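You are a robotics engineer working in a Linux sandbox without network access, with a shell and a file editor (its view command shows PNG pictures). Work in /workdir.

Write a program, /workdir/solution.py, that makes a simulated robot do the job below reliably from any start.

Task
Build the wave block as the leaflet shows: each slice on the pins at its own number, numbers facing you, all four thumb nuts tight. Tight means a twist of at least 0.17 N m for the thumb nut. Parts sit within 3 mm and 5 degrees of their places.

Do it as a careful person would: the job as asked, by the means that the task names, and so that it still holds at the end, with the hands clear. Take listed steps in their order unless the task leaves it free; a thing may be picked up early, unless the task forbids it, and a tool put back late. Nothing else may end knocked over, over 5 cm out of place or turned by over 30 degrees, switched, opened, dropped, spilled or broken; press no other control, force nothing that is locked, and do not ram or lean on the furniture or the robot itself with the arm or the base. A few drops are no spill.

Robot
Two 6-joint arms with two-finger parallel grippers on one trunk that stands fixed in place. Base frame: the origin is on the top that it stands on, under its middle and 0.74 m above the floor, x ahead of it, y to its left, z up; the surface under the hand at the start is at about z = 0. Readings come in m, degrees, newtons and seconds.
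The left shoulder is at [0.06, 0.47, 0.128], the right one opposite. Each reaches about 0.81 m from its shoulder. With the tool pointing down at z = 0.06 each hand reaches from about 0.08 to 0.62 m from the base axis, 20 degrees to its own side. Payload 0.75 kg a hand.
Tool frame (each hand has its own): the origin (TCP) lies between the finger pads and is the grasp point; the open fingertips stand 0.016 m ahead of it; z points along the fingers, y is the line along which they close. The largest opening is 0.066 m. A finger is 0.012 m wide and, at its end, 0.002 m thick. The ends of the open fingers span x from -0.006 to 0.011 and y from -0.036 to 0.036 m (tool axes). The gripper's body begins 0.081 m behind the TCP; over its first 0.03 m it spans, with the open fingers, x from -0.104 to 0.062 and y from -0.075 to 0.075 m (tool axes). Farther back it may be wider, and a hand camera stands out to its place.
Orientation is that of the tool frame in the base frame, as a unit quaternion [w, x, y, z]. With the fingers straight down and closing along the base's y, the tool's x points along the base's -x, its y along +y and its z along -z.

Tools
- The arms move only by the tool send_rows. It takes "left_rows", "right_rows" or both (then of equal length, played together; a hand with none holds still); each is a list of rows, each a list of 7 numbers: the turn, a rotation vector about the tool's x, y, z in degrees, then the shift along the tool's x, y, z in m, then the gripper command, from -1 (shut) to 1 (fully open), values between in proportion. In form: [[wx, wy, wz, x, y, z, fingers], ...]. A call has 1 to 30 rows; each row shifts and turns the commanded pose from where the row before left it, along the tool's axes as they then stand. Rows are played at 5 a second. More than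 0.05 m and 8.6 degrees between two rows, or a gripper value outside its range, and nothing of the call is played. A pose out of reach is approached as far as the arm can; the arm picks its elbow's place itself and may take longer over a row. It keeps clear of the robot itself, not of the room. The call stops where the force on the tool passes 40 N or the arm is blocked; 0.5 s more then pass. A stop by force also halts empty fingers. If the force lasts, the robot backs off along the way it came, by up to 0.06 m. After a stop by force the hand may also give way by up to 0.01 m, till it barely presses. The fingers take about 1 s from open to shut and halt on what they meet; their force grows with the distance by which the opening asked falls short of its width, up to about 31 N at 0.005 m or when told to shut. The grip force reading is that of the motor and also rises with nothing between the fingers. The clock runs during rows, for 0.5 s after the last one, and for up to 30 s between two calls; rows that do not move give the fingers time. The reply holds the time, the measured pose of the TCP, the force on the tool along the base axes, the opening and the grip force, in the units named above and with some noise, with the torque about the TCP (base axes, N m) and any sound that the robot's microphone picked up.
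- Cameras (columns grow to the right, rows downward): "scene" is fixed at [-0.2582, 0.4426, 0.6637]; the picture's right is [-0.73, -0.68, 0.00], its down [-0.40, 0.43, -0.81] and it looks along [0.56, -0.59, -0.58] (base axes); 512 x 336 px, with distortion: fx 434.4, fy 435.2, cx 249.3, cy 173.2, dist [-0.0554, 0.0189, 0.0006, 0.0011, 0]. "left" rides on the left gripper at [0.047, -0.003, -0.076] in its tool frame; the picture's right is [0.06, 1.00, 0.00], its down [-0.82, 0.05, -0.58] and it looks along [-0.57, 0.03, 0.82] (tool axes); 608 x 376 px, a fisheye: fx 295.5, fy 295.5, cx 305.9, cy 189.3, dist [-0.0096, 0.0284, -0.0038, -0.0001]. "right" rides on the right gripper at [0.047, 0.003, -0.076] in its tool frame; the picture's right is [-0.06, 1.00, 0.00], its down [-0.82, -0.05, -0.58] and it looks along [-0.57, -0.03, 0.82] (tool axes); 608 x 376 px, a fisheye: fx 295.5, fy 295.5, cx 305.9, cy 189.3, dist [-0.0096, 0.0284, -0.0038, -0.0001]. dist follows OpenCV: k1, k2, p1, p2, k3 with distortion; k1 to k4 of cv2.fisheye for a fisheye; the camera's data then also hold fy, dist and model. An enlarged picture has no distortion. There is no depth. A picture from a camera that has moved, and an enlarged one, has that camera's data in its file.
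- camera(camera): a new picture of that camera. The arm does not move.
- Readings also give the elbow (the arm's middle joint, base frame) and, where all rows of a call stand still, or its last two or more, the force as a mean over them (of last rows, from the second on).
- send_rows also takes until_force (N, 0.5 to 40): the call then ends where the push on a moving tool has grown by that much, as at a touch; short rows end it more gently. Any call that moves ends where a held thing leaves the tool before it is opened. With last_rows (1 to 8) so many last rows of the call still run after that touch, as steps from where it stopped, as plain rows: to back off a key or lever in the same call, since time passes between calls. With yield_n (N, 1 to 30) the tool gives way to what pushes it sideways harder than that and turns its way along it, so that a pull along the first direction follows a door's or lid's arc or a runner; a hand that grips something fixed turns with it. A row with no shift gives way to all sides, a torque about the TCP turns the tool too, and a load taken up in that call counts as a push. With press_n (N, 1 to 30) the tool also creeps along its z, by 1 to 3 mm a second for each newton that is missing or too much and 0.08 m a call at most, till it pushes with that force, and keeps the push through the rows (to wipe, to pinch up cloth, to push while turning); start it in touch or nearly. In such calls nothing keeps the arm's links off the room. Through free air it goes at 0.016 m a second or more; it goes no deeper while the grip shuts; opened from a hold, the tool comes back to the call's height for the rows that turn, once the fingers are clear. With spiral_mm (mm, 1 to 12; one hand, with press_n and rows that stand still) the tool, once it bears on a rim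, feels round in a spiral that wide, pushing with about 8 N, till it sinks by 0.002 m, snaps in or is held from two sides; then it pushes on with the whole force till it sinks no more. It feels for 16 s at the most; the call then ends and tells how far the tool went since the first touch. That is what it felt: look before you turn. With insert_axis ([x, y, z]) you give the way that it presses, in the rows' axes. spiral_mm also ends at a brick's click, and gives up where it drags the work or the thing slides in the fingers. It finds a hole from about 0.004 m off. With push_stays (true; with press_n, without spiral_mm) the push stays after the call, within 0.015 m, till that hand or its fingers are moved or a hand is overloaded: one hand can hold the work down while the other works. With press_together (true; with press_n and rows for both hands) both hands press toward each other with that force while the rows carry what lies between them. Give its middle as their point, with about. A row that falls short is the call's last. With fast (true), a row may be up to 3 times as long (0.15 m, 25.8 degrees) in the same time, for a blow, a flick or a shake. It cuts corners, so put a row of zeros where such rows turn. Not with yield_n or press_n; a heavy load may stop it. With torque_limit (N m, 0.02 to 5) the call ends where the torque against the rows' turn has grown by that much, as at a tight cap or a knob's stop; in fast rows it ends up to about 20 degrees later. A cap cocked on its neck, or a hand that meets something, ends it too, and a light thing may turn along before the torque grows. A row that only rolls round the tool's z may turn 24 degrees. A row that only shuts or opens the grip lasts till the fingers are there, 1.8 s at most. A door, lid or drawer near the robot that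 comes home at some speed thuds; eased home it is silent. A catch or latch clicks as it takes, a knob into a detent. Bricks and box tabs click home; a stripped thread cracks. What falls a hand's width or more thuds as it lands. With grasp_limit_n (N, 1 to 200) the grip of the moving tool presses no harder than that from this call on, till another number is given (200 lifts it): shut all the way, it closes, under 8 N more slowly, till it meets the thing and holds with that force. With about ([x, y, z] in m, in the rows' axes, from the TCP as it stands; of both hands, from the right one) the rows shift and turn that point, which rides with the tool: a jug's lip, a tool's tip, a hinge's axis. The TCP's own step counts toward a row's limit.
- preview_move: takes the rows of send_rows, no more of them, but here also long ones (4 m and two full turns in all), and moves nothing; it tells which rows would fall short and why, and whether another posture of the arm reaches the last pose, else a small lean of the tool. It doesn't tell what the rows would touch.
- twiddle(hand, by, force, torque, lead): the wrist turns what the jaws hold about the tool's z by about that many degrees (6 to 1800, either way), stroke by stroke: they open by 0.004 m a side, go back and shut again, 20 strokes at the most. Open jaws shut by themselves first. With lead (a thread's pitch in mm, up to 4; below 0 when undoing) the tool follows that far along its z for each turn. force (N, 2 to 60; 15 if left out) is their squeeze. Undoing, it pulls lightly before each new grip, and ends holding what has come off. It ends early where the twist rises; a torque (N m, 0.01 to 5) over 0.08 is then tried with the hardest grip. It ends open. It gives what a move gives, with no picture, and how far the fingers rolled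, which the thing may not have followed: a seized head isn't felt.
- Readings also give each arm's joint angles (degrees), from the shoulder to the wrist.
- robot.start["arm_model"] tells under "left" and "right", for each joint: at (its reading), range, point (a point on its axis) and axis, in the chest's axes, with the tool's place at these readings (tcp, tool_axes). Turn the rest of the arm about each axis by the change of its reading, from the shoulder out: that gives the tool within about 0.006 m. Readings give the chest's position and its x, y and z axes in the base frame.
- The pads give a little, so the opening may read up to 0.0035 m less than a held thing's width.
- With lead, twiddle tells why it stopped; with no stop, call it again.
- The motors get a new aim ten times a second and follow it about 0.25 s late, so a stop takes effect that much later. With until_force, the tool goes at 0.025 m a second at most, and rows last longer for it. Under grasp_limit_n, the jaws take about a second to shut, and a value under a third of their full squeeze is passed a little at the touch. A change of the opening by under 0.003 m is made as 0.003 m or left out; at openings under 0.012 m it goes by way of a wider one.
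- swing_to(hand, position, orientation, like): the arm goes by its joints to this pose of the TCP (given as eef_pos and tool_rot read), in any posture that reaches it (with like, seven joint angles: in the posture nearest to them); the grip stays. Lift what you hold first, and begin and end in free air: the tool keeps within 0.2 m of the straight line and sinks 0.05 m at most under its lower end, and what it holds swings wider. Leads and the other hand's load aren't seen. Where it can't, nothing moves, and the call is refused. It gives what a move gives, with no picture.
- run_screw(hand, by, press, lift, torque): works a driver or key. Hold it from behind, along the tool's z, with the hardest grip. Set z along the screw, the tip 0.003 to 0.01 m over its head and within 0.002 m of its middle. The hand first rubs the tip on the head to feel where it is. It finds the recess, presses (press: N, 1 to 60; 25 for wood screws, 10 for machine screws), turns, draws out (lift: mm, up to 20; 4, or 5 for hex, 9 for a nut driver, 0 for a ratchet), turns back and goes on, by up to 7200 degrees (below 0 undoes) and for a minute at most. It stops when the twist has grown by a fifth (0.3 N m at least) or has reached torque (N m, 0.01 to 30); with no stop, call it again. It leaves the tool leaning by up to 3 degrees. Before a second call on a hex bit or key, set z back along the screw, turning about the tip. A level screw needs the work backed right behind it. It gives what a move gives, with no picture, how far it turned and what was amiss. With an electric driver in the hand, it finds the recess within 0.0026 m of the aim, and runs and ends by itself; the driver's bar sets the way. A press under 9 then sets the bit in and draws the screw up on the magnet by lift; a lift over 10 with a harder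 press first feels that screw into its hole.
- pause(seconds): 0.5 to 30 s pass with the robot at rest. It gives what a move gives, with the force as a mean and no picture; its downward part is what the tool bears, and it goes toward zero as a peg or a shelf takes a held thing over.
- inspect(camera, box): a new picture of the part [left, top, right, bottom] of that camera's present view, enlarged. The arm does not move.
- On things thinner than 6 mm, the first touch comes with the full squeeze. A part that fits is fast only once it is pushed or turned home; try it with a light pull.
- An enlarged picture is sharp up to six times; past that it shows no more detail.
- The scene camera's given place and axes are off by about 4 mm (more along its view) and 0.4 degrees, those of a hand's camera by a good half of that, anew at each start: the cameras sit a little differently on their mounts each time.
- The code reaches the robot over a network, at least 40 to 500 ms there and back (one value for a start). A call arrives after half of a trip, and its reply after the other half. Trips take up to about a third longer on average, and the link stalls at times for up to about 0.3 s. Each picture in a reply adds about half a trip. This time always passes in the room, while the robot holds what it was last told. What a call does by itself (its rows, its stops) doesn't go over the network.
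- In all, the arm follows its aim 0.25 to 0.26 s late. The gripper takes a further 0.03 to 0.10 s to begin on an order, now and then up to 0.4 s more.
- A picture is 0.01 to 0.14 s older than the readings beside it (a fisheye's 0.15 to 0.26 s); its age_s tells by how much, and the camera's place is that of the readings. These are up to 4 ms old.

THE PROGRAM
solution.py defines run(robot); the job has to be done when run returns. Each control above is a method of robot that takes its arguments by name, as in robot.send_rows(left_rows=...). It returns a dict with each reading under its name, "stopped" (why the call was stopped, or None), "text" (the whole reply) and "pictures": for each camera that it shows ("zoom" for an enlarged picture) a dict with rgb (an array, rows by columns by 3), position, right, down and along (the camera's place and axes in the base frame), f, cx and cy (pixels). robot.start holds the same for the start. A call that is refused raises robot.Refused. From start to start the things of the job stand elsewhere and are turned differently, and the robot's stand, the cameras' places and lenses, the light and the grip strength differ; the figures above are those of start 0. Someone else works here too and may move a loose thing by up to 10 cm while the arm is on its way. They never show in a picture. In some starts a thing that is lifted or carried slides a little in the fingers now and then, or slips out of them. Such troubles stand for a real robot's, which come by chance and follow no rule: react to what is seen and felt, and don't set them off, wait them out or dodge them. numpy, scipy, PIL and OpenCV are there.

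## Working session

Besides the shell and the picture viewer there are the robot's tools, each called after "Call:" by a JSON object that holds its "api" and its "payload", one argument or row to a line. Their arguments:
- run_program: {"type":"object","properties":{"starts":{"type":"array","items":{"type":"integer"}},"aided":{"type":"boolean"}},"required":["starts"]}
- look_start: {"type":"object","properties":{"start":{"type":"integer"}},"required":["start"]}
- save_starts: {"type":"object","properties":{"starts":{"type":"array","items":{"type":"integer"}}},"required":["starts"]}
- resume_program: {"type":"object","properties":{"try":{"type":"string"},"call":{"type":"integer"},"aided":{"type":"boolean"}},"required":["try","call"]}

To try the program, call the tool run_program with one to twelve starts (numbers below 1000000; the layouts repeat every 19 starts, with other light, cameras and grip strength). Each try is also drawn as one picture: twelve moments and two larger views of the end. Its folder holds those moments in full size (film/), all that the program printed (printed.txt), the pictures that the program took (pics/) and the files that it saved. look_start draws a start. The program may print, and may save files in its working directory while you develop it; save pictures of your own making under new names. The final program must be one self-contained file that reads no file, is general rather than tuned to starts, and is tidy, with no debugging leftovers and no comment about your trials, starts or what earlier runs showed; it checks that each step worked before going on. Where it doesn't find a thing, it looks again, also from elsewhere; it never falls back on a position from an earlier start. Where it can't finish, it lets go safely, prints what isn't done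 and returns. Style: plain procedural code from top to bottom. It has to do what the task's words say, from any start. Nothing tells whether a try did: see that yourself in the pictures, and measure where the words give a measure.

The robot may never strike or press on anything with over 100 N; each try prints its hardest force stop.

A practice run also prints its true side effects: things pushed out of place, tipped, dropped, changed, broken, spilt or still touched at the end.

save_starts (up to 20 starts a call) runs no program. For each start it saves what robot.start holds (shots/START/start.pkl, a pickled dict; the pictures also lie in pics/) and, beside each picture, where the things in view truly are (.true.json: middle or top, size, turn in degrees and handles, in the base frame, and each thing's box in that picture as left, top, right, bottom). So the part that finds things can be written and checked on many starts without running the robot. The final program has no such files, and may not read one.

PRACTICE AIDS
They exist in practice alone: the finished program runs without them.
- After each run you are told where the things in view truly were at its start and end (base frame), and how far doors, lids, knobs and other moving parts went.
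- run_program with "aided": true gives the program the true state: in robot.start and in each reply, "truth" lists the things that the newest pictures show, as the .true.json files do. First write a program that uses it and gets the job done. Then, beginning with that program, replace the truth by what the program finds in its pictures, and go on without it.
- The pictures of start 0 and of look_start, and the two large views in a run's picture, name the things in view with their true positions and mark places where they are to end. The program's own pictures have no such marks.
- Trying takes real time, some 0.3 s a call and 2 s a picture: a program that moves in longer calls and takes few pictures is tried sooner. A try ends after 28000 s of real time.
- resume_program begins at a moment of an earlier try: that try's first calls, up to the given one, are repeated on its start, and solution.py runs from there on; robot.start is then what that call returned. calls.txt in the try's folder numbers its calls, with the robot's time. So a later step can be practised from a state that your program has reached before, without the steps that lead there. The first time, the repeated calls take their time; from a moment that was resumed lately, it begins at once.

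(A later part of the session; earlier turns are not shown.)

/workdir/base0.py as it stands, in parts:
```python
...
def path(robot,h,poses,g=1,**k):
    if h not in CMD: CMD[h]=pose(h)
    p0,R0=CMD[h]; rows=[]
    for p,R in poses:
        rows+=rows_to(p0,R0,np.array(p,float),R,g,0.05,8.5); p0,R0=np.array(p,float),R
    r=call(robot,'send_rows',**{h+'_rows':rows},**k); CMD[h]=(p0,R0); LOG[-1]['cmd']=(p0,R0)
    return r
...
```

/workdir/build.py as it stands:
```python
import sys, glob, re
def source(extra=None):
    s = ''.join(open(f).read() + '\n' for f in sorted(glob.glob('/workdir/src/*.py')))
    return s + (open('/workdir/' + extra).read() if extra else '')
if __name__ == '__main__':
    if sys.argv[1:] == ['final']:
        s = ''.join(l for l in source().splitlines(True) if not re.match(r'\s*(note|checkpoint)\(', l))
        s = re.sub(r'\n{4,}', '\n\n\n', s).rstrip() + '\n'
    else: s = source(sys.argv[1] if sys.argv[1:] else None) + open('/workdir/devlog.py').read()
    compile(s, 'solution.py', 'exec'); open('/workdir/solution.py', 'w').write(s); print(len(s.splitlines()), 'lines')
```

```bash
cd /workdir; rm -rf src_old11; cp -r src src_old11; python3 build.py final; python3 unused.py; grep -n "note(\|checkpoint(\|open(\|pickle\|truth" solution.py | head; python3 -c "import ast;ast.parse(open('solution.py').read())"; cp solution.py final_054.py
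```

```text
2574 lines
unused fn run
lines 2574 >120: 0 max 120
once:  hand out of reach; once:  if undone else ; once: _eef_pos; once: _finger_gap; once: _tool_rot; once: _torque; once: _wrist_force; once: a nut not tight; once: a nut perhaps not all the way down; once: along; once: arm_model; once: chest axes; once: chest position; once: down; once: ij; once: point; once: rgb; once: stable; once: table; once: text; 
```

Call:
{"api": "run_program", "payload": {
  "starts": [253,254,255,256,257,258,259,260,261,262,263,264]
}}

```text
start 253: the program ran to its end; ended at 1510 s after 907 calls; force stops 0; side effects: none; picture: runs/054_start253/film.png
truly, at the start (base frame, m): contour slice middle [0.284, -0.419, 0.036], turned -56.0 degrees; contour slice middle [0.383, 0.23, 0.039], turned -60.0 degrees; contour slice middle [0.437, -0.506, 0.039], turned -78.0 degrees; contour slice middle [0.436, 0.162, 0.038], turned -115.0 degrees; contour slice middle [0.443, -0.341, 0.035], turned -75.0 degrees; contour slice middle [0.253, 0.062, 0.031], turned 111.0 degrees; contour slice middle [0.488, 0.288, 0.028], turned 136.0 degrees; contour slice middle [0.428, -0.42, 0.029], turned -104.0 degrees; contour slice middle [0.252, 0.124, 0.033], turned -107.0 degrees; contour slice middle [0.333, -0.473, 0.038], turned -92.0 degrees; contour slice middle [0.504, 0.097, 0.043], turned -84.0 degrees; contour slice middle [0.297, -0.352, 0.046], turned -79.0 degrees; spacer block middle [0.459, -0.076, 0.008], turned -26.0 degrees; clamp bar middle [0.359, -0.153, 0.008], turned -89.0 degrees; spacer block middle [0.472, -0.195, 0.008], turned 10.0 degrees; clamp bar middle [0.403, -0.108, 0.008], turned -89.0 degrees
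truly, at the end (base frame, m): contour slice middle [0.275, -0.04, 0.05], turned -90.0 degrees; contour slice middle [0.275, -0.059, 0.053], turned -90.0 degrees; contour slice middle [0.275, -0.078, 0.053], turned -90.0 degrees; contour slice middle [0.275, -0.097, 0.052], turned -90.0 degrees; contour slice middle [0.275, -0.116, 0.049], turned -90.0 degrees; contour slice middle [0.275, -0.135, 0.045], turned -90.0 degrees; contour slice middle [0.275, -0.154, 0.042], turned -90.0 degrees; contour slice middle [0.275, -0.173, 0.043], turned -90.0 degrees; contour slice middle [0.275, -0.192, 0.047], turned -90.0 degrees; contour slice middle [0.275, -0.211, 0.052], turned -90.0 degrees; contour slice middle [0.275, -0.23, 0.057], turned -90.0 degrees; contour slice middle [0.275, -0.249, 0.06], turned -90.0 degrees; spacer block middle [0.275, 0.005, 0.021], turned -90.0 degrees; clamp bar middle [0.244, -0.145, 0.036], turned -90.0 degrees; spacer block middle [0.276, -0.295, 0.021], turned -90.0 degrees; clamp bar middle [0.305, -0.144, 0.036], turned -90.0 degrees
The wave block is built and its four nuts are tight.

start 254: the program ran to its end; ended at 2171 s after 1176 calls; force stops 0; side effects: none; picture: runs/054_start254/film.png
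truly, at the start (base frame, m): contour slice middle [0.318, -0.493, 0.036], turned -102.0 degrees; contour slice middle [0.206, 0.164, 0.039], turned -91.0 degrees; contour slice middle [0.423, -0.536, 0.039], turned -76.0 degrees; contour slice middle [0.505, 0.093, 0.038], turned -92.0 degrees; contour slice middle [0.428, -0.379, 0.035], turned 95.0 degrees; contour slice middle [0.319, 0.04, 0.031], turned -120.0 degrees; contour slice middle [0.369, 0.129, 0.028], turned -123.0 degrees; contour slice middle [0.503, -0.474, 0.029], turned 82.0 degrees; contour slice middle [0.212, 0.019, 0.033], turned -93.0 degrees; contour slice middle [0.258, -0.552, 0.038], turned -98.0 degrees; contour slice middle [0.466, 0.027, 0.043], turned -76.0 degrees; contour slice middle [0.324, -0.44, 0.046], turned -97.0 degrees; spacer block middle [0.471, -0.078, 0.008], turned 12.0 degrees; clamp bar middle [0.358, -0.167, 0.008], turned -87.0 degrees; spacer block middle [0.467, -0.194, 0.008], turned 8.0 degrees; clamp bar middle [0.4, -0.159, 0.008], turned -89.0 degrees
truly, at the end (base frame, m): contour slice middle [0.275, -0.09, 0.05], turned -90.0 degrees; contour slice middle [0.275, -0.109, 0.053], turned -90.0 degrees; contour slice middle [0.275, -0.128, 0.053], turned -90.0 degrees; contour slice middle [0.275, -0.147, 0.052], turned -90.0 degrees; contour slice middle [0.275, -0.166, 0.049], turned -90.0 degrees; contour slice middle [0.275, -0.185, 0.045], turned -90.0 degrees; contour slice middle [0.275, -0.204, 0.042], turned -90.0 degrees; contour slice middle [0.275, -0.223, 0.043], turned -90.0 degrees; contour slice middle [0.275, -0.242, 0.047], turned -90.0 degrees; contour slice middle [0.275, -0.261, 0.052], turned -90.0 degrees; contour slice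 middle [0.275, -0.28, 0.057], turned -90.0 degrees; contour slice middle [0.275, -0.299, 0.06], turned -90.0 degrees; spacer block middle [0.275, -0.046, 0.021], turned 90.0 degrees; clamp bar middle [0.245, -0.195, 0.036], turned -90.0 degrees; spacer block middle [0.276, -0.344, 0.021], turned -90.0 degrees; clamp bar middle [0.306, -0.195, 0.036], turned -90.0 degrees
The wave block is built and its four nuts are tight.

start 255: the program ran to its end; ended at 1617 s after 955 calls; force stops 0; side effects: none; picture: runs/054_start255/film.png
truly, at the start (base frame, m): contour slice middle [0.259, -0.437, 0.036], turned -115.0 degrees; contour slice middle [0.275, 0.193, 0.039], turned -68.0 degrees; contour slice middle [0.539, -0.463, 0.039], turned -116.0 degrees; contour slice middle [0.449, 0.128, 0.038], turned -73.0 degrees; contour slice middle [0.48, -0.392, 0.035], turned -90.0 degrees; contour slice middle [0.311, 0.078, 0.031], turned -73.0 degrees; contour slice middle [0.473, 0.213, 0.028], turned 16.0 degrees; contour slice middle [0.408, -0.434, 0.029], turned -92.0 degrees; contour slice middle [0.256, 0.133, 0.033], turned -90.0 degrees; contour slice middle [0.357, -0.48, 0.038], turned -73.0 degrees; contour slice middle [0.459, 0.017, 0.043], turned -67.0 degrees; contour slice middle [0.277, -0.375, 0.046], turned -89.0 degrees; spacer block middle [0.427, -0.108, 0.008], turned -8.0 degrees; clamp bar middle [0.382, -0.12, 0.008], turned -89.0 degrees; spacer block middle [0.383, -0.338, 0.008], turned 120.0 degrees; clamp bar middle [0.143, -0.153, 0.008], turned -74.0 degrees
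truly, at the end (base frame, m): contour slice middle [0.275, -0.04, 0.05], turned -90.0 degrees; contour slice middle [0.275, -0.059, 0.053], turned -90.0 degrees; contour slice middle [0.275, -0.078, 0.053], turned -90.0 degrees; contour slice middle [0.275, -0.097, 0.052], turned -90.0 degrees; contour slice middle [0.275, -0.116, 0.049], turned -90.0 degrees; contour slice middle [0.275, -0.135, 0.045], turned -90.0 degrees; contour slice middle [0.275, -0.154, 0.042], turned -90.0 degrees; contour slice middle [0.275, -0.173, 0.043], turned -90.0 degrees; contour slice middle [0.275, -0.192, 0.047], turned -90.0 degrees; contour slice middle [0.275, -0.211, 0.052], turned -90.0 degrees; contour slice middle [0.275, -0.231, 0.057], turned -90.0 degrees; contour slice middle [0.275, -0.249, 0.06], turned -90.0 degrees; spacer block middle [0.276, 0.006, 0.021], turned -90.0 degrees; clamp bar middle [0.306, -0.145, 0.036], turned -90.0 degrees; spacer block middle [0.276, -0.295, 0.021], turned 90.0 degrees; clamp bar middle [0.244, -0.146, 0.036], turned -90.0 degrees
The wave block is built and its four nuts are tight.

start 256: the program ran to its end; ended at 2047 s after 1032 calls; force stops 0; side effects: none; picture: runs/054_start256/film.png
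truly, at the start (base frame, m): contour slice middle [0.277, -0.45, 0.036], turned -91.0 degrees; contour slice middle [0.242, 0.239, 0.039], turned -109.0 degrees; contour slice middle [0.487, -0.503, 0.039], turned -82.0 degrees; contour slice middle [0.48, 0.127, 0.038], turned -80.0 degrees; contour slice middle [0.429, -0.381, 0.035], turned -92.0 degrees; contour slice middle [0.388, 0.049, 0.031], turned -2.0 degrees; contour slice middle [0.471, 0.243, 0.028], turned -39.0 degrees; contour slice middle [0.584, -0.432, 0.029], turned 81.0 degrees; contour slice middle [0.231, 0.093, 0.033], turned -104.0 degrees; contour slice middle [0.435, -0.428, 0.038], turned -101.0 degrees; contour slice middle [0.466, 0.068, 0.043], turned -107.0 degrees; contour slice middle [0.31, -0.384, 0.046], turned -95.0 degrees; spacer block middle [0.475, -0.073, 0.008], turned -7.0 degrees; clamp bar middle [0.346, -0.184, 0.008], turned -85.0 degrees; spacer block middle [0.451, -0.262, 0.008], turned 170.0 degrees; clamp bar middle [0.407, -0.186, 0.008], turned -89.0 degrees
truly, at the end (base frame, m): contour slice middle [0.275, -0.04, 0.05], turned -90.0 degrees; contour slice middle [0.275, -0.059, 0.053], turned -90.0 degrees; contour slice middle [0.275, -0.078, 0.053], turned -90.0 degrees; contour slice middle [0.275, -0.097, 0.052], turned -90.0 degrees; contour slice middle [0.275, -0.116, 0.049], turned -90.0 degrees; contour slice middle [0.275, -0.135, 0.045], turned -90.0 degrees; contour slice middle [0.275, -0.154, 0.042], turned -90.0 degrees; contour slice middle [0.275, -0.173, 0.043], turned -90.0 degrees; contour slice middle [0.275, -0.192, 0.047], turned -90.0 degrees; contour slice middle [0.275, -0.211, 0.052], turned -90.0 degrees; contour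 slice middle [0.275, -0.23, 0.057], turned -90.0 degrees; contour slice middle [0.275, -0.249, 0.06], turned -90.0 degrees; spacer block middle [0.275, 0.005, 0.021], turned -90.0 degrees; clamp bar middle [0.244, -0.146, 0.036], turned -90.0 degrees; spacer block middle [0.275, -0.296, 0.021], turned 90.0 degrees; clamp bar middle [0.306, -0.146, 0.036], turned -90.0 degrees
The wave block is built and its four nuts are tight.

start 257: the program ran to its end; ended at 1894 s after 1010 calls; force stops 0; side effects: none; picture: runs/054_start257/film.png
truly, at the start (base frame, m): contour slice middle [0.226, -0.366, 0.036], turned -106.0 degrees; contour slice middle [0.456, 0.101, 0.039], turned -95.0 degrees; contour slice middle [0.544, -0.464, 0.039], turned -124.0 degrees; contour slice middle [0.313, 0.217, 0.038], turned -66.0 degrees; contour slice middle [0.454, -0.369, 0.035], turned -85.0 degrees; contour slice middle [0.341, 0.077, 0.031], turned 138.0 degrees; contour slice middle [0.477, 0.217, 0.028], turned 144.0 degrees; contour slice middle [0.44, -0.44, 0.029], turned -91.0 degrees; contour slice middle [0.305, 0.157, 0.033], turned -88.0 degrees; contour slice middle [0.357, -0.509, 0.038], turned -73.0 degrees; contour slice middle [0.429, 0.054, 0.043], turned -101.0 degrees; contour slice middle [0.34, -0.389, 0.046], turned -78.0 degrees; spacer block middle [0.485, -0.09, 0.008], turned -3.0 degrees; clamp bar middle [0.351, -0.177, 0.008], turned -94.0 degrees; spacer block middle [0.461, -0.296, 0.008], turned 179.0 degrees; clamp bar middle [0.417, -0.173, 0.008], turned -92.0 degrees
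truly, at the end (base frame, m): contour slice middle [0.275, -0.041, 0.05], turned -90.0 degrees; contour slice middle [0.275, -0.059, 0.053], turned -89.0 degrees; contour slice middle [0.275, -0.078, 0.053], turned -90.0 degrees; contour slice middle [0.275, -0.098, 0.052], turned -90.0 degrees; contour slice middle [0.275, -0.116, 0.049], turned -90.0 degrees; contour slice middle [0.275, -0.135, 0.045], turned -90.0 degrees; contour slice middle [0.275, -0.154, 0.042], turned -90.0 degrees; contour slice middle [0.275, -0.173, 0.043], turned -90.0 degrees; contour slice middle [0.275, -0.192, 0.047], turned -90.0 degrees; contour slice middle [0.275, -0.211, 0.052], turned -90.0 degrees; contour slice middle [0.275, -0.23, 0.057], turned -90.0 degrees; contour slice middle [0.275, -0.249, 0.06], turned -90.0 degrees; spacer block middle [0.276, 0.005, 0.021], turned -89.0 degrees; clamp bar middle [0.244, -0.144, 0.036], turned -90.0 degrees; spacer block middle [0.274, -0.296, 0.021], turned 90.0 degrees; clamp bar middle [0.305, -0.145, 0.036], turned -90.0 degrees
The wave block is built and its four nuts are tight.

start 258: the program ran to its end; ended at 1524 s after 942 calls; force stops 0; side effects: none; picture: runs/054_start258/film.png
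truly, at the start (base frame, m): contour slice middle [0.295, -0.504, 0.036], turned -111.0 degrees; contour slice middle [0.364, 0.167, 0.039], turned -102.0 degrees; contour slice middle [0.525, -0.531, 0.039], turned -73.0 degrees; contour slice middle [0.455, 0.079, 0.038], turned -102.0 degrees; contour slice middle [0.439, -0.413, 0.035], turned 106.0 degrees; contour slice middle [0.262, 0.021, 0.031], turned -96.0 degrees; contour slice middle [0.503, 0.173, 0.028], turned -147.0 degrees; contour slice middle [0.43, -0.467, 0.029], turned -92.0 degrees; contour slice middle [0.329, 0.082, 0.033], turned -101.0 degrees; contour slice middle [0.415, -0.558, 0.038], turned -86.0 degrees; contour slice middle [0.459, 0.023, 0.043], turned -84.0 degrees; contour slice middle [0.335, -0.416, 0.046], turned -90.0 degrees; spacer block middle [0.463, -0.101, 0.008], turned -3.0 degrees; clamp bar middle [0.347, -0.227, 0.008], turned -95.0 degrees; spacer block middle [0.464, -0.278, 0.008], turned 0.0 degrees; clamp bar middle [0.408, -0.181, 0.008], turned 97.0 degrees
truly, at the end (base frame, m): contour slice middle [0.275, -0.09, 0.05], turned -90.0 degrees; contour slice middle [0.275, -0.109, 0.053], turned -90.0 degrees; contour slice middle [0.275, -0.128, 0.053], turned -90.0 degrees; contour slice middle [0.275, -0.147, 0.052], turned -90.0 degrees; contour slice middle [0.275, -0.166, 0.049], turned -90.0 degrees; contour slice middle [0.275, -0.185, 0.045], turned -90.0 degrees; contour slice middle [0.275, -0.204, 0.042], turned -90.0 degrees; contour slice middle [0.275, -0.223, 0.043], turned -90.0 degrees; contour slice middle [0.275, -0.242, 0.047], turned -90.0 degrees; contour slice middle [0.275, -0.261, 0.052], turned -90.0 degrees; contour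 slice middle [0.275, -0.28, 0.057], turned -90.0 degrees; contour slice middle [0.275, -0.299, 0.06], turned -90.0 degrees; spacer block middle [0.275, -0.045, 0.021], turned 90.0 degrees; clamp bar middle [0.244, -0.195, 0.036], turned -90.0 degrees; spacer block middle [0.276, -0.345, 0.021], turned -90.0 degrees; clamp bar middle [0.306, -0.195, 0.036], turned 90.0 degrees
The wave block is built and its four nuts are tight.

start 259: the program ran to its end; ended at 1546 s after 932 calls; force stops 0; side effects: none; picture: runs/054_start259/film.png
truly, at the start (base frame, m): contour slice middle [0.335, -0.439, 0.036], turned -87.0 degrees; contour slice middle [0.318, 0.224, 0.039], turned -53.0 degrees; contour slice middle [0.452, -0.505, 0.039], turned -81.0 degrees; contour slice middle [0.499, 0.138, 0.038], turned -105.0 degrees; contour slice middle [0.438, -0.423, 0.035], turned -100.0 degrees; contour slice middle [0.251, 0.089, 0.031], turned -106.0 degrees; contour slice middle [0.421, 0.247, 0.028], turned -102.0 degrees; contour slice middle [0.519, -0.424, 0.029], turned 171.0 degrees; contour slice middle [0.214, 0.184, 0.033], turned -100.0 degrees; contour slice middle [0.335, -0.496, 0.038], turned -63.0 degrees; contour slice middle [0.47, 0.041, 0.043], turned -102.0 degrees; contour slice middle [0.333, -0.375, 0.046], turned -93.0 degrees; spacer block middle [0.474, -0.072, 0.008], turned -147.0 degrees; clamp bar middle [0.355, -0.184, 0.008], turned -93.0 degrees; spacer block middle [0.48, -0.259, 0.008], turned -21.0 degrees; clamp bar middle [0.402, -0.123, 0.008], turned -92.0 degrees
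truly, at the end (base frame, m): contour slice middle [0.275, -0.04, 0.05], turned -90.0 degrees; contour slice middle [0.275, -0.059, 0.053], turned -90.0 degrees; contour slice middle [0.275, -0.078, 0.053], turned -90.0 degrees; contour slice middle [0.275, -0.097, 0.052], turned -90.0 degrees; contour slice middle [0.275, -0.116, 0.049], turned -90.0 degrees; contour slice middle [0.275, -0.135, 0.045], turned -90.0 degrees; contour slice middle [0.275, -0.154, 0.042], turned -90.0 degrees; contour slice middle [0.275, -0.173, 0.043], turned -90.0 degrees; contour slice middle [0.275, -0.192, 0.047], turned -90.0 degrees; contour slice middle [0.275, -0.211, 0.052], turned -90.0 degrees; contour slice middle [0.275, -0.23, 0.057], turned -90.0 degrees; contour slice middle [0.275, -0.249, 0.06], turned -90.0 degrees; spacer block middle [0.274, 0.006, 0.021], turned -90.0 degrees; clamp bar middle [0.244, -0.145, 0.036], turned -90.0 degrees; spacer block middle [0.275, -0.295, 0.021], turned 90.0 degrees; clamp bar middle [0.305, -0.144, 0.036], turned -90.0 degrees
The wave block is built and its four nuts are tight.

start 260: the program ran to its end; ended at 1561 s after 959 calls; force stops 0; side effects: none; picture: runs/054_start260/film.png
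truly, at the start (base frame, m): contour slice middle [0.323, -0.431, 0.036], turned -89.0 degrees; contour slice middle [0.206, 0.229, 0.039], turned -83.0 degrees; contour slice middle [0.448, -0.508, 0.039], turned -105.0 degrees; contour slice middle [0.435, 0.128, 0.038], turned -91.0 degrees; contour slice middle [0.426, -0.378, 0.035], turned -71.0 degrees; contour slice middle [0.305, 0.098, 0.031], turned -103.0 degrees; contour slice middle [0.387, 0.219, 0.028], turned 107.0 degrees; contour slice middle [0.49, -0.444, 0.029], turned -90.0 degrees; contour slice middle [0.313, 0.157, 0.033], turned -62.0 degrees; contour slice middle [0.311, -0.489, 0.038], turned -121.0 degrees; contour slice middle [0.421, 0.031, 0.043], turned -87.0 degrees; contour slice middle [0.312, -0.391, 0.046], turned -90.0 degrees; spacer block middle [0.422, -0.088, 0.008], turned -5.0 degrees; clamp bar middle [0.373, -0.158, 0.008], turned -92.0 degrees; spacer block middle [0.454, -0.277, 0.008], turned -21.0 degrees; clamp bar middle [0.507, 0.08, 0.008], turned 90.0 degrees
truly, at the end (base frame, m): contour slice middle [0.275, -0.04, 0.05], turned -90.0 degrees; contour slice middle [0.275, -0.059, 0.053], turned -90.0 degrees; contour slice middle [0.275, -0.079, 0.053], turned -90.0 degrees; contour slice middle [0.275, -0.098, 0.052], turned -90.0 degrees; contour slice middle [0.275, -0.116, 0.049], turned -90.0 degrees; contour slice middle [0.275, -0.135, 0.045], turned -90.0 degrees; contour slice middle [0.275, -0.154, 0.042], turned -90.0 degrees; contour slice middle [0.275, -0.173, 0.043], turned -90.0 degrees; contour slice middle [0.275, -0.193, 0.047], turned -90.0 degrees; contour slice middle [0.275, -0.211, 0.052], turned -90.0 degrees; contour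 slice middle [0.275, -0.23, 0.057], turned -90.0 degrees; contour slice middle [0.275, -0.249, 0.06], turned -90.0 degrees; spacer block middle [0.275, 0.006, 0.021], turned -90.0 degrees; clamp bar middle [0.244, -0.144, 0.036], turned -90.0 degrees; spacer block middle [0.275, -0.296, 0.021], turned 90.0 degrees; clamp bar middle [0.306, -0.144, 0.036], turned 90.0 degrees
The wave block is built and its four nuts are tight.

start 261: the program ran to its end; ended at 1651 s after 962 calls; force stops 0; side effects: none; picture: runs/054_start261/film.png
truly, at the start (base frame, m): contour slice middle [0.382, -0.418, 0.036], turned 90.0 degrees; contour slice middle [0.322, 0.241, 0.039], turned -112.0 degrees; contour slice middle [0.481, -0.508, 0.039], turned -92.0 degrees; contour slice middle [0.466, 0.133, 0.038], turned -115.0 degrees; contour slice middle [0.435, -0.38, 0.035], turned -93.0 degrees; contour slice middle [0.254, 0.053, 0.031], turned -88.0 degrees; contour slice middle [0.487, 0.203, 0.028], turned 61.0 degrees; contour slice middle [0.588, -0.448, 0.029], turned 168.0 degrees; contour slice middle [0.363, 0.168, 0.033], turned -67.0 degrees; contour slice middle [0.385, -0.49, 0.038], turned -88.0 degrees; contour slice middle [0.459, 0.05, 0.043], turned -101.0 degrees; contour slice middle [0.429, -0.341, 0.046], turned -94.0 degrees; spacer block middle [0.468, -0.068, 0.008], turned -21.0 degrees; clamp bar middle [0.35, -0.15, 0.008], turned -87.0 degrees; spacer block middle [0.47, -0.178, 0.008], turned -39.0 degrees; clamp bar middle [0.409, -0.146, 0.008], turned -88.0 degrees
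truly, at the end (base frame, m): contour slice middle [0.275, -0.04, 0.05], turned -90.0 degrees; contour slice middle [0.275, -0.059, 0.053], turned -90.0 degrees; contour slice middle [0.275, -0.078, 0.053], turned -90.0 degrees; contour slice middle [0.275, -0.097, 0.052], turned -90.0 degrees; contour slice middle [0.275, -0.116, 0.049], turned -90.0 degrees; contour slice middle [0.275, -0.135, 0.045], turned -90.0 degrees; contour slice middle [0.275, -0.154, 0.042], turned -90.0 degrees; contour slice middle [0.275, -0.173, 0.043], turned -90.0 degrees; contour slice middle [0.275, -0.192, 0.047], turned -90.0 degrees; contour slice middle [0.275, -0.211, 0.052], turned -90.0 degrees; contour slice middle [0.275, -0.23, 0.057], turned -90.0 degrees; contour slice middle [0.275, -0.249, 0.06], turned -90.0 degrees; spacer block middle [0.276, 0.006, 0.021], turned -90.0 degrees; clamp bar middle [0.245, -0.146, 0.036], turned -90.0 degrees; spacer block middle [0.274, -0.296, 0.021], turned -90.0 degrees; clamp bar middle [0.305, -0.146, 0.036], turned -90.0 degrees
The wave block is built and its four nuts are tight.

start 262: the program ran to its end; ended at 1810 s after 956 calls; force stops 0; side effects: none; picture: runs/054_start262/film.png
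truly, at the start (base frame, m): contour slice middle [0.256, -0.415, 0.036], turned -86.0 degrees; contour slice middle [0.289, 0.228, 0.039], turned -60.0 degrees; contour slice middle [0.462, -0.5, 0.039], turned -92.0 degrees; contour slice middle [0.466, 0.12, 0.038], turned -78.0 degrees; contour slice middle [0.373, -0.426, 0.035], turned 103.0 degrees; contour slice middle [0.159, -0.006, 0.031], turned -128.0 degrees; contour slice middle [0.571, 0.176, 0.028], turned 129.0 degrees; contour slice middle [0.488, -0.43, 0.029], turned -20.0 degrees; contour slice middle [0.196, 0.072, 0.033], turned -91.0 degrees; contour slice middle [0.239, -0.495, 0.038], turned -116.0 degrees; contour slice middle [0.472, 0.057, 0.043], turned -78.0 degrees; contour slice middle [0.278, -0.359, 0.046], turned -118.0 degrees; spacer block middle [0.481, -0.096, 0.008], turned -162.0 degrees; clamp bar middle [0.367, -0.119, 0.008], turned -88.0 degrees; spacer block middle [0.48, -0.266, 0.008], turned 10.0 degrees; clamp bar middle [0.42, -0.143, 0.008], turned -85.0 degrees
truly, at the end (base frame, m): contour slice middle [0.275, -0.04, 0.05], turned -90.0 degrees; contour slice middle [0.275, -0.059, 0.053], turned -90.0 degrees; contour slice middle [0.275, -0.078, 0.053], turned -90.0 degrees; contour slice middle [0.275, -0.097, 0.052], turned -90.0 degrees; contour slice middle [0.275, -0.116, 0.049], turned -90.0 degrees; contour slice middle [0.275, -0.135, 0.045], turned -90.0 degrees; contour slice middle [0.275, -0.154, 0.042], turned -90.0 degrees; contour slice middle [0.275, -0.173, 0.043], turned -90.0 degrees; contour slice middle [0.275, -0.192, 0.047], turned -90.0 degrees; contour slice middle [0.275, -0.211, 0.052], turned -90.0 degrees; contour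 slice middle [0.275, -0.23, 0.057], turned -90.0 degrees; contour slice middle [0.275, -0.249, 0.06], turned -90.0 degrees; spacer block middle [0.275, 0.005, 0.021], turned -89.0 degrees; clamp bar middle [0.245, -0.144, 0.036], turned -90.0 degrees; spacer block middle [0.275, -0.295, 0.021], turned -90.0 degrees; clamp bar middle [0.305, -0.145, 0.036], turned -90.0 degrees
The wave block is built and its four nuts are tight.

start 263: the program ran to its end; ended at 1789 s after 952 calls; force stops 0; side effects: none; picture: runs/054_start263/film.png
truly, at the start (base frame, m): contour slice middle [0.309, -0.461, 0.036], turned -93.0 degrees; contour slice middle [0.224, 0.204, 0.039], turned -85.0 degrees; contour slice middle [0.42, -0.472, 0.039], turned -96.0 degrees; contour slice middle [0.433, 0.154, 0.038], turned -97.0 degrees; contour slice middle [0.403, -0.364, 0.035], turned -93.0 degrees; contour slice middle [0.313, 0.104, 0.031], turned -120.0 degrees; contour slice middle [0.553, 0.209, 0.028], turned 161.0 degrees; contour slice middle [0.514, -0.383, 0.029], turned -153.0 degrees; contour slice middle [0.332, 0.175, 0.033], turned -108.0 degrees; contour slice middle [0.303, -0.515, 0.038], turned -96.0 degrees; contour slice middle [0.437, 0.074, 0.043], turned -90.0 degrees; contour slice middle [0.28, -0.379, 0.046], turned -91.0 degrees; spacer block middle [0.472, -0.08, 0.008], turned -176.0 degrees; clamp bar middle [0.348, -0.173, 0.008], turned -95.0 degrees; spacer block middle [0.473, -0.26, 0.008], turned 19.0 degrees; clamp bar middle [0.414, -0.157, 0.008], turned -87.0 degrees
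truly, at the end (base frame, m): contour slice middle [0.275, -0.04, 0.05], turned -90.0 degrees; contour slice middle [0.275, -0.059, 0.053], turned -90.0 degrees; contour slice middle [0.275, -0.078, 0.053], turned -90.0 degrees; contour slice middle [0.275, -0.097, 0.052], turned -90.0 degrees; contour slice middle [0.275, -0.116, 0.049], turned -90.0 degrees; contour slice middle [0.275, -0.135, 0.045], turned -90.0 degrees; contour slice middle [0.275, -0.154, 0.042], turned -90.0 degrees; contour slice middle [0.275, -0.173, 0.043], turned -90.0 degrees; contour slice middle [0.275, -0.192, 0.047], turned -90.0 degrees; contour slice middle [0.275, -0.211, 0.052], turned -90.0 degrees; contour slice middle [0.275, -0.23, 0.057], turned -90.0 degrees; contour slice middle [0.275, -0.249, 0.06], turned -90.0 degrees; spacer block middle [0.274, 0.005, 0.021], turned 90.0 degrees; clamp bar middle [0.244, -0.145, 0.036], turned -90.0 degrees; spacer block middle [0.276, -0.295, 0.021], turned -90.0 degrees; clamp bar middle [0.305, -0.145, 0.036], turned -90.0 degrees
The wave block is built and its four nuts are tight.

start 264: the program ran to its end; ended at 1749 s after 910 calls; force stops 0; side effects: none; picture: runs/054_start264/film.png
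truly, at the start (base frame, m): contour slice middle [0.325, -0.448, 0.036], turned -100.0 degrees; contour slice middle [0.339, 0.2, 0.039], turned -78.0 degrees; contour slice middle [0.44, -0.385, 0.039], turned -89.0 degrees; contour slice middle [0.471, 0.123, 0.038], turned -81.0 degrees; contour slice middle [0.462, -0.348, 0.035], turned -93.0 degrees; contour slice middle [0.3, 0.065, 0.031], turned 114.0 degrees; contour slice middle [0.547, 0.228, 0.028], turned 132.0 degrees; contour slice middle [0.459, -0.468, 0.029], turned -87.0 degrees; contour slice middle [0.346, 0.127, 0.033], turned -104.0 degrees; contour slice middle [0.355, -0.516, 0.038], turned -80.0 degrees; contour slice middle [0.422, 0.065, 0.043], turned -107.0 degrees; contour slice middle [0.303, -0.38, 0.046], turned -105.0 degrees; spacer block middle [0.475, -0.055, 0.008], turned 22.0 degrees; clamp bar middle [0.359, -0.182, 0.008], turned -93.0 degrees; spacer block middle [0.491, -0.26, 0.008], turned 10.0 degrees; clamp bar middle [0.42, -0.148, 0.008], turned -92.0 degrees
truly, at the end (base frame, m): contour slice middle [0.275, -0.04, 0.05], turned -90.0 degrees; contour slice middle [0.275, -0.059, 0.053], turned -90.0 degrees; contour slice middle [0.275, -0.078, 0.053], turned -90.0 degrees; contour slice middle [0.275, -0.097, 0.052], turned -90.0 degrees; contour slice middle [0.275, -0.116, 0.049], turned -90.0 degrees; contour slice middle [0.275, -0.135, 0.045], turned -90.0 degrees; contour slice middle [0.275, -0.154, 0.042], turned -90.0 degrees; contour slice middle [0.275, -0.173, 0.043], turned -90.0 degrees; contour slice middle [0.275, -0.193, 0.047], turned -90.0 degrees; contour slice middle [0.275, -0.211, 0.052], turned -90.0 degrees; contour slice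 middle [0.275, -0.23, 0.057], turned -90.0 degrees; contour slice middle [0.275, -0.249, 0.06], turned -90.0 degrees; spacer block middle [0.275, 0.005, 0.021], turned 90.0 degrees; clamp bar middle [0.245, -0.146, 0.036], turned -90.0 degrees; spacer block middle [0.275, -0.295, 0.021], turned -89.0 degrees; clamp bar middle [0.306, -0.145, 0.036], turned -90.0 degrees
The wave block is built and its four nuts are tight.
```

```bash
cd /workdir; ls runs/054_start254 runs/054_start254/film; python3 - <<'E'
import cv2,glob,numpy as np
tiles=[]
for d in sorted(glob.glob('runs/054_*')):
    f=sorted(glob.glob(d+'/film/*.png'))
    f=[x for x in f if 'scene' in x or True]
    im=cv2.imread(f[-1]); h,w=im.shape[:2]
    tiles.append((d,f[-1],im.shape))
print(tiles[:2])
E
```

```text
runs/054_start254:
calls.txt
film
film.png
pics
printed.txt
solution.py

runs/054_start254/film:
00_0s.png
01_51s.png
02_120s.png
03_196s.png
04_317s.png
05_493s.png
06_766s.png
07_948s.png
08_1169s.png
09_1438s.png
10_1773s.png
11_2171s.png
[('runs/054_start253', 'runs/054_start253/film/11_1510s.png', (400, 640, 3)), ('runs/054_start254', 'runs/054_start254/film/11_2171s.png', (400, 640, 3))]
```

View /workdir/runs/054_start254/film.png

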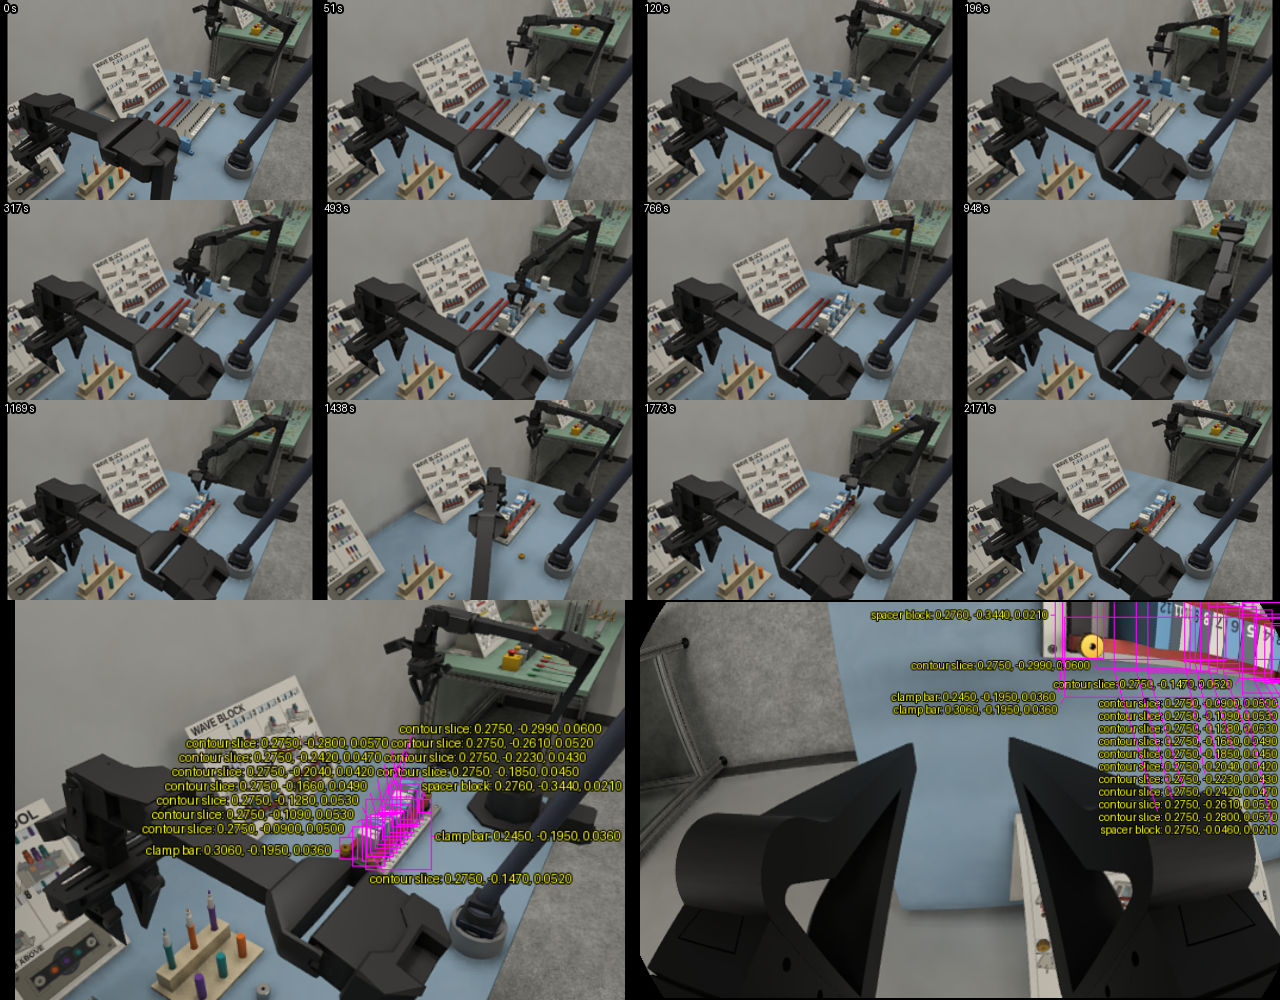

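```bash
cd /workdir; cat > nutview.py <<'E'
import cv2,glob,sys,numpy as np,os
rows=[]
for d in sorted(glob.glob('runs/%s_*'%sys.argv[1])):
    f=sorted(glob.glob(d+'/pics/*.png'), key=lambda p:int(os.path.basename(p).split('_')[0]))[-4:]
    t=[]
    for x in f:
        im=cv2.imread(x)[90:330,184:424]; im=cv2.resize(im,(180,180),interpolation=cv2.INTER_AREA)
        cv2.putText(im,d[-3:]+' '+os.path.basename(x)[:-4],(2,12),0,0.4,(0,255,255),1); t.append(im)
    rows.append(np.hstack(t))
while len(rows)%2: rows.append(rows[0]*0)
cv2.imwrite('v/nuts.png',np.vstack([np.hstack(rows[i:i+2]) for i in range(0,len(rows),2)]))
E
python3 nutview.py 054; python3 - <<'E'
import glob,os
d='/workdir/runs/054_start254'
L=[l.split() for l in open(d+'/calls.txt')]
# runs of many camera calls with long moves hint at a search
print(len(L)); 
f=sorted(glob.glob(d+'/pics/*scene.png')); print(f)
E
```

```text
1176
['/workdir/runs/054_start254/pics/000_scene.png']
```

View /workdir/v/nuts.png

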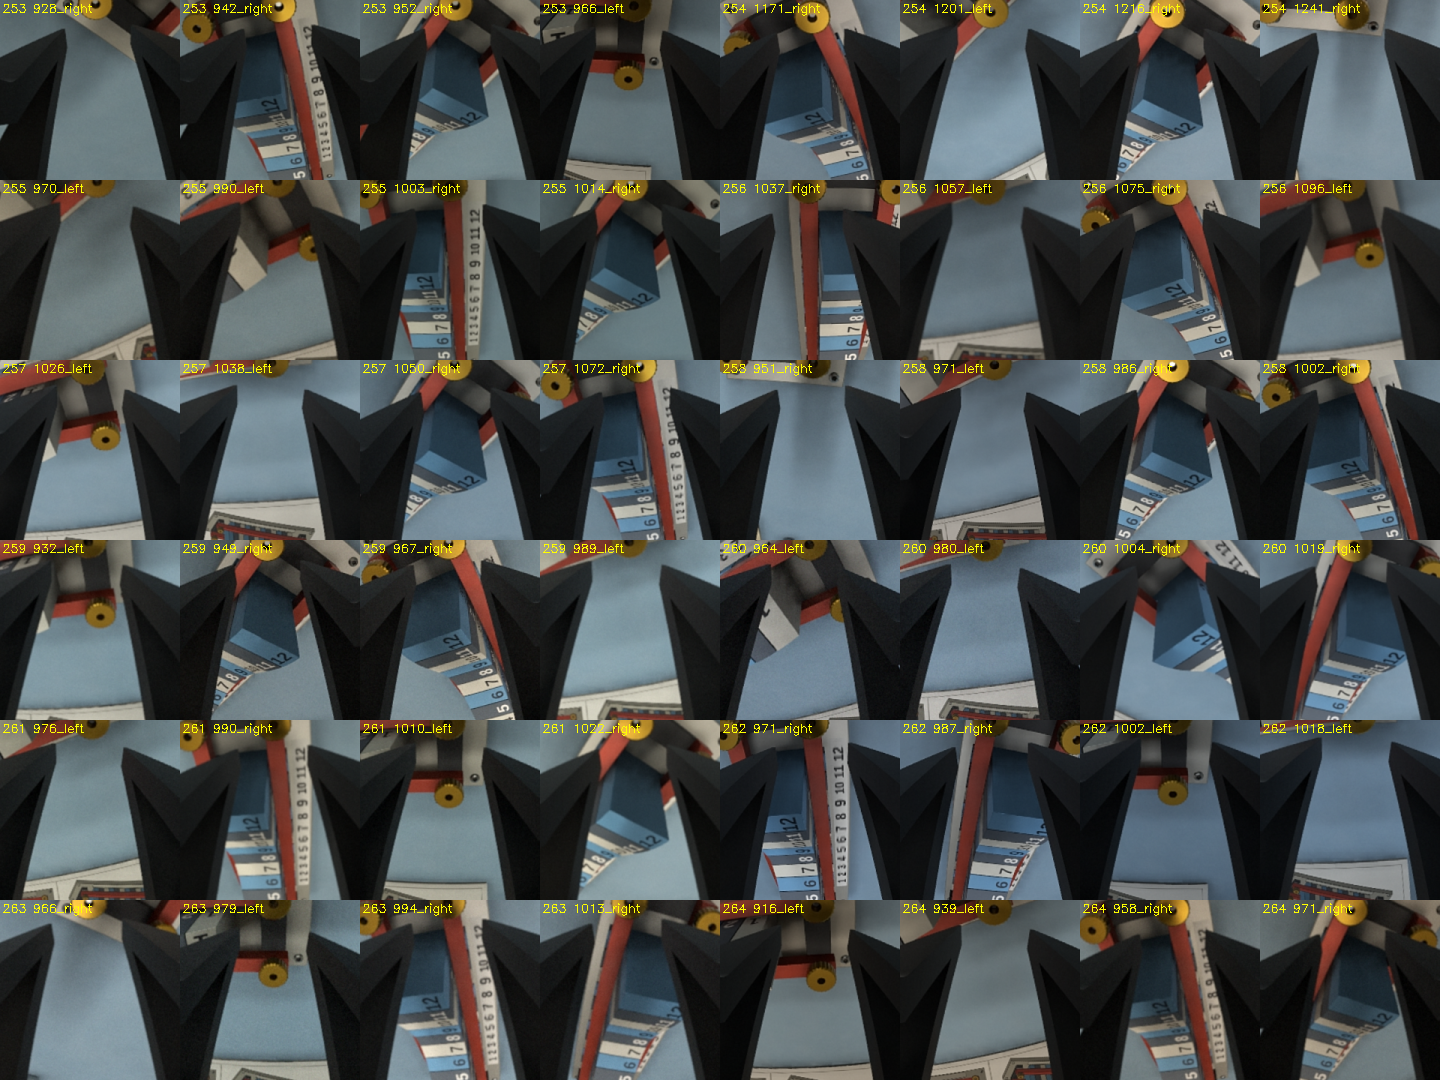

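```bash
cd /workdir; sed -i 's/\[90:330,184:424\]/[0:220,194:414]/' nutview.py; python3 nutview.py 054
```

```text
(no output)
```

View /workdir/v/nuts.png

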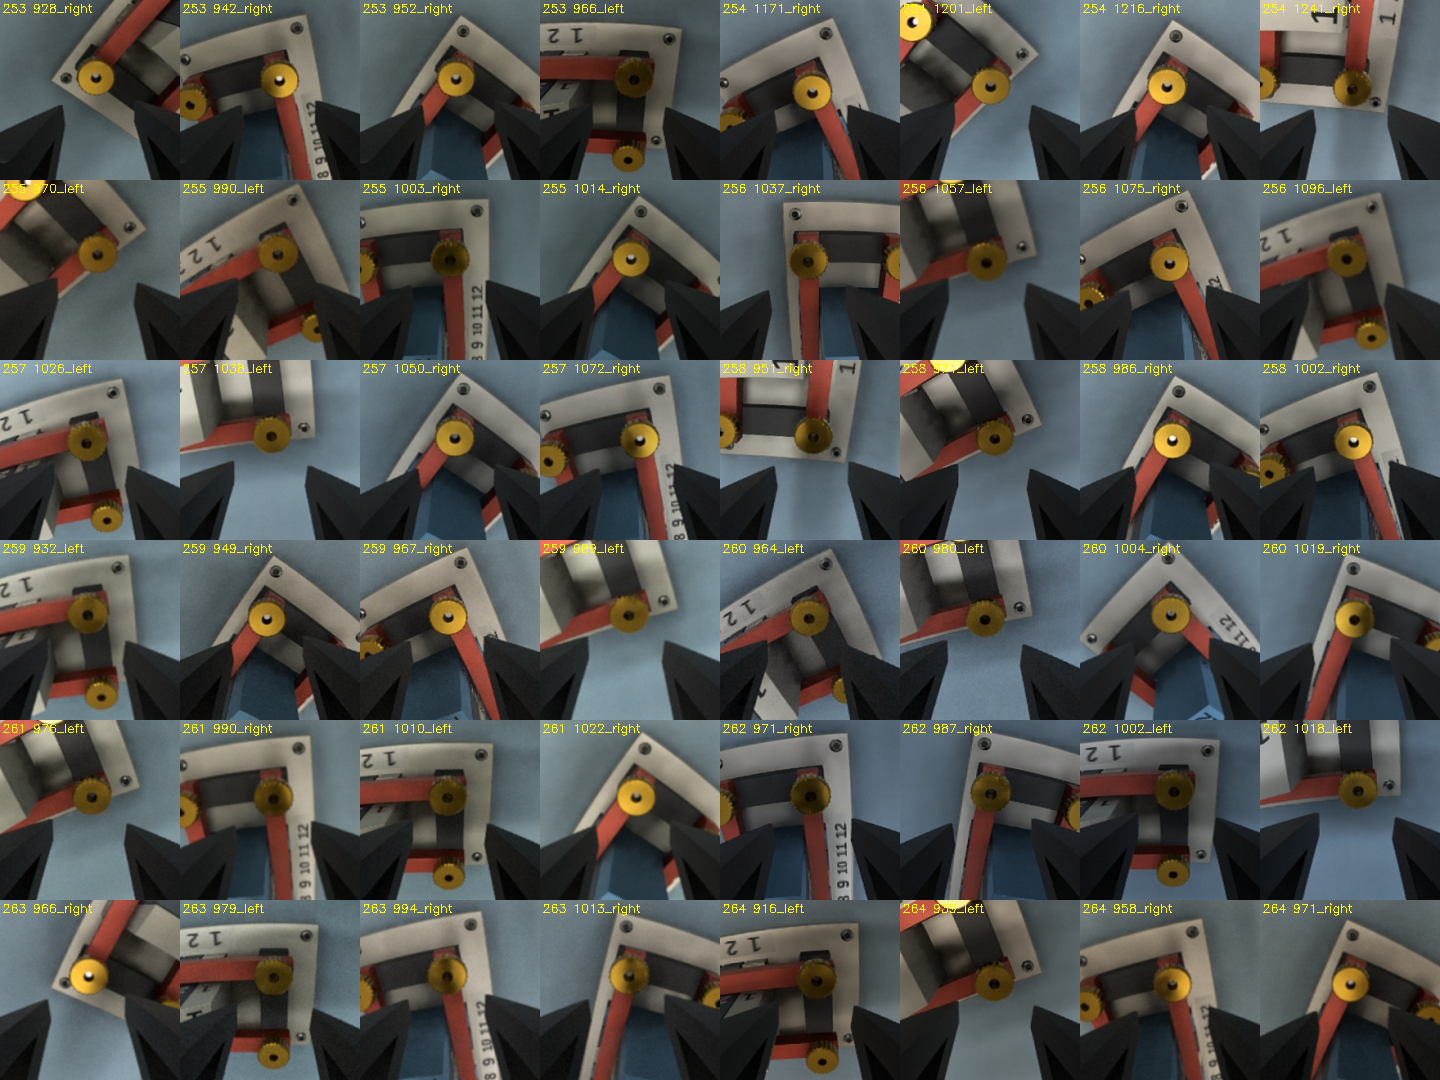

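```bash
cd /workdir; cat > searches.py <<'E'
import glob,sys,re
for d in sorted(glob.glob('runs/%s_*'%sys.argv[1])):
    L=[l.split() for l in open(d+'/calls.txt')]
    s=''.join('c' if l[3]=='camera' else 'm' for l in L)
    T=[float(l[1]) for l in L]
    out=[]
    i=0; cams=[k for k,c in enumerate(s) if c=='c']
    run=[]
    for a,b in zip(cams,cams[1:]):
        if b-a in (2,3) and T[b]-T[a]>2.4: run.append(b)
        else:
            if len(run)>=3 and run[0]>70: out.append((run[0],len(run),int(T[run[0]])))
            run=[]
    print(d[-3:],len(L),out)
E
python3 searches.py 054; python3 searches.py 041 | head -4
```

```text
253 907 [(164, 3, 286), (183, 3, 312), (238, 3, 410), (257, 3, 435), (351, 3, 573), (370, 3, 599), (389, 3, 628), (420, 4, 687)]
254 1176 [(77, 3, 154), (98, 3, 190), (152, 3, 293), (361, 3, 696)]
255 955 [(75, 4, 144), (108, 3, 203), (126, 3, 230), (159, 3, 291), (177, 3, 315), (195, 4, 339), (247, 3, 431), (267, 3, 457), (336, 3, 565), (356, 3, 595), (374, 3, 619), (393, 3, 673), (418, 4, 708)]
256 1032 [(160, 3, 334), (178, 3, 364), (212, 3, 434), (246, 3, 503), (288, 3, 581), (345, 3, 697), (383, 3, 759), (401, 3, 791), (455, 4, 903), (498, 5, 986)]
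257 1010 [(76, 3, 150), (128, 3, 247), (161, 3, 312), (219, 3, 419), (309, 3, 594), (409, 3, 752), (425, 5, 796), (458, 3, 870)]
258 942 [(75, 3, 130), (107, 3, 186), (127, 3, 218), (162, 3, 277), (183, 3, 311), (201, 3, 335), (253, 3, 417), (313, 3, 497), (351, 3, 549), (372, 3, 578), (389, 3, 626), (417, 4, 663)]
259 932 [(176, 3, 316), (194, 3, 340), (212, 3, 363), (303, 3, 511), (358, 3, 585), (378, 3, 617), (397, 3, 649), (429, 4, 710)]
260 959 [(74, 3, 125), (106, 3, 182), (125, 4, 210), (156, 3, 266), (175, 3, 292), (227, 3, 378), (298, 3, 489), (315, 3, 512), (354, 3, 567), (375, 5, 598), (422, 3, 684)]
261 962 [(186, 3, 334), (240, 3, 428), (297, 3, 530), (342, 3, 591), (384, 3, 645), (420, 3, 695), (465, 4, 780)]
262 956 [(75, 3, 149), (108, 3, 214), (127, 3, 246), (159, 3, 311), (179, 3, 349), (234, 3, 455), (278, 3, 539), (376, 3, 710), (396, 7, 748), (432, 3, 825)]
263 952 [(74, 3, 154), (126, 3, 250), (160, 3, 317), (178, 3, 346), (254, 3, 484), (309, 4, 583), (340, 3, 646), (378, 3, 705), (398, 3, 740), (441, 4, 835)]
264 910 [(74, 3, 152), (161, 3, 319), (181, 3, 351), (214, 3, 423), (247, 3, 488), (286, 3, 552), (304, 3, 580), (323, 3, 611), (344, 3, 658), (363, 3, 693), (381, 5, 727)]
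229 1010 [(163, 3, 325), (185, 3, 367), (264, 3, 509), (357, 3, 685), (377, 3, 718), (417, 3, 785), (449, 3, 849)]
230 1025 [(75, 3, 126), (110, 3, 185), (129, 3, 211), (162, 3, 268), (202, 4, 321), (262, 3, 418), (352, 3, 559), (396, 3, 624)]
231 976 [(74, 3, 136), (128, 3, 235), (163, 3, 304), (181, 3, 330), (199, 3, 354), (252, 3, 449), (270, 3, 473), (288, 3, 500), (357, 6, 623), (383, 3, 696), (402, 3, 727), (419, 3, 770), (445, 4, 809)]
232 931 [(106, 3, 202), (156, 3, 291), (174, 3, 320), (208, 3, 381), (261, 3, 480), (279, 3, 506), (333, 3, 605), (352, 3, 631), (391, 5, 693), (422, 4, 750), (728, 7, 1334)]
```

```bash
cd /workdir; cat > sheet.py <<'E'
import cv2,glob,sys,numpy as np,os
d,a,b=sys.argv[1],int(sys.argv[2]),int(sys.argv[3])
f=sorted(glob.glob(d+'/pics/*.png'), key=lambda p:int(os.path.basename(p).split('_')[0]))
f=[x for x in f if a<=int(os.path.basename(x).split('_')[0])<=b]
t=[]
for x in f:
    im=cv2.resize(cv2.imread(x),(152,94),interpolation=cv2.INTER_AREA); cv2.putText(im,os.path.basename(x)[:-4][:6],(2,10),0,0.35,(0,255,255),1); t.append(im)
while len(t)%10: t.append(t[0]*0)
cv2.imwrite('v/sheet.png',np.vstack([np.hstack(t[i:i+10]) for i in range(0,len(t),10)])); print(len(f))
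E
python3 sheet.py runs/054_start254 470 1300; for d in runs/054_*; do echo -n "${d: -3}:$(ls $d/pics/*.png | wc -l) "; done
```

```text
48
253:152 254:159 255:162 256:176 257:173 258:158 259:159 260:161 261:163 262:158 263:165 264:152 
```

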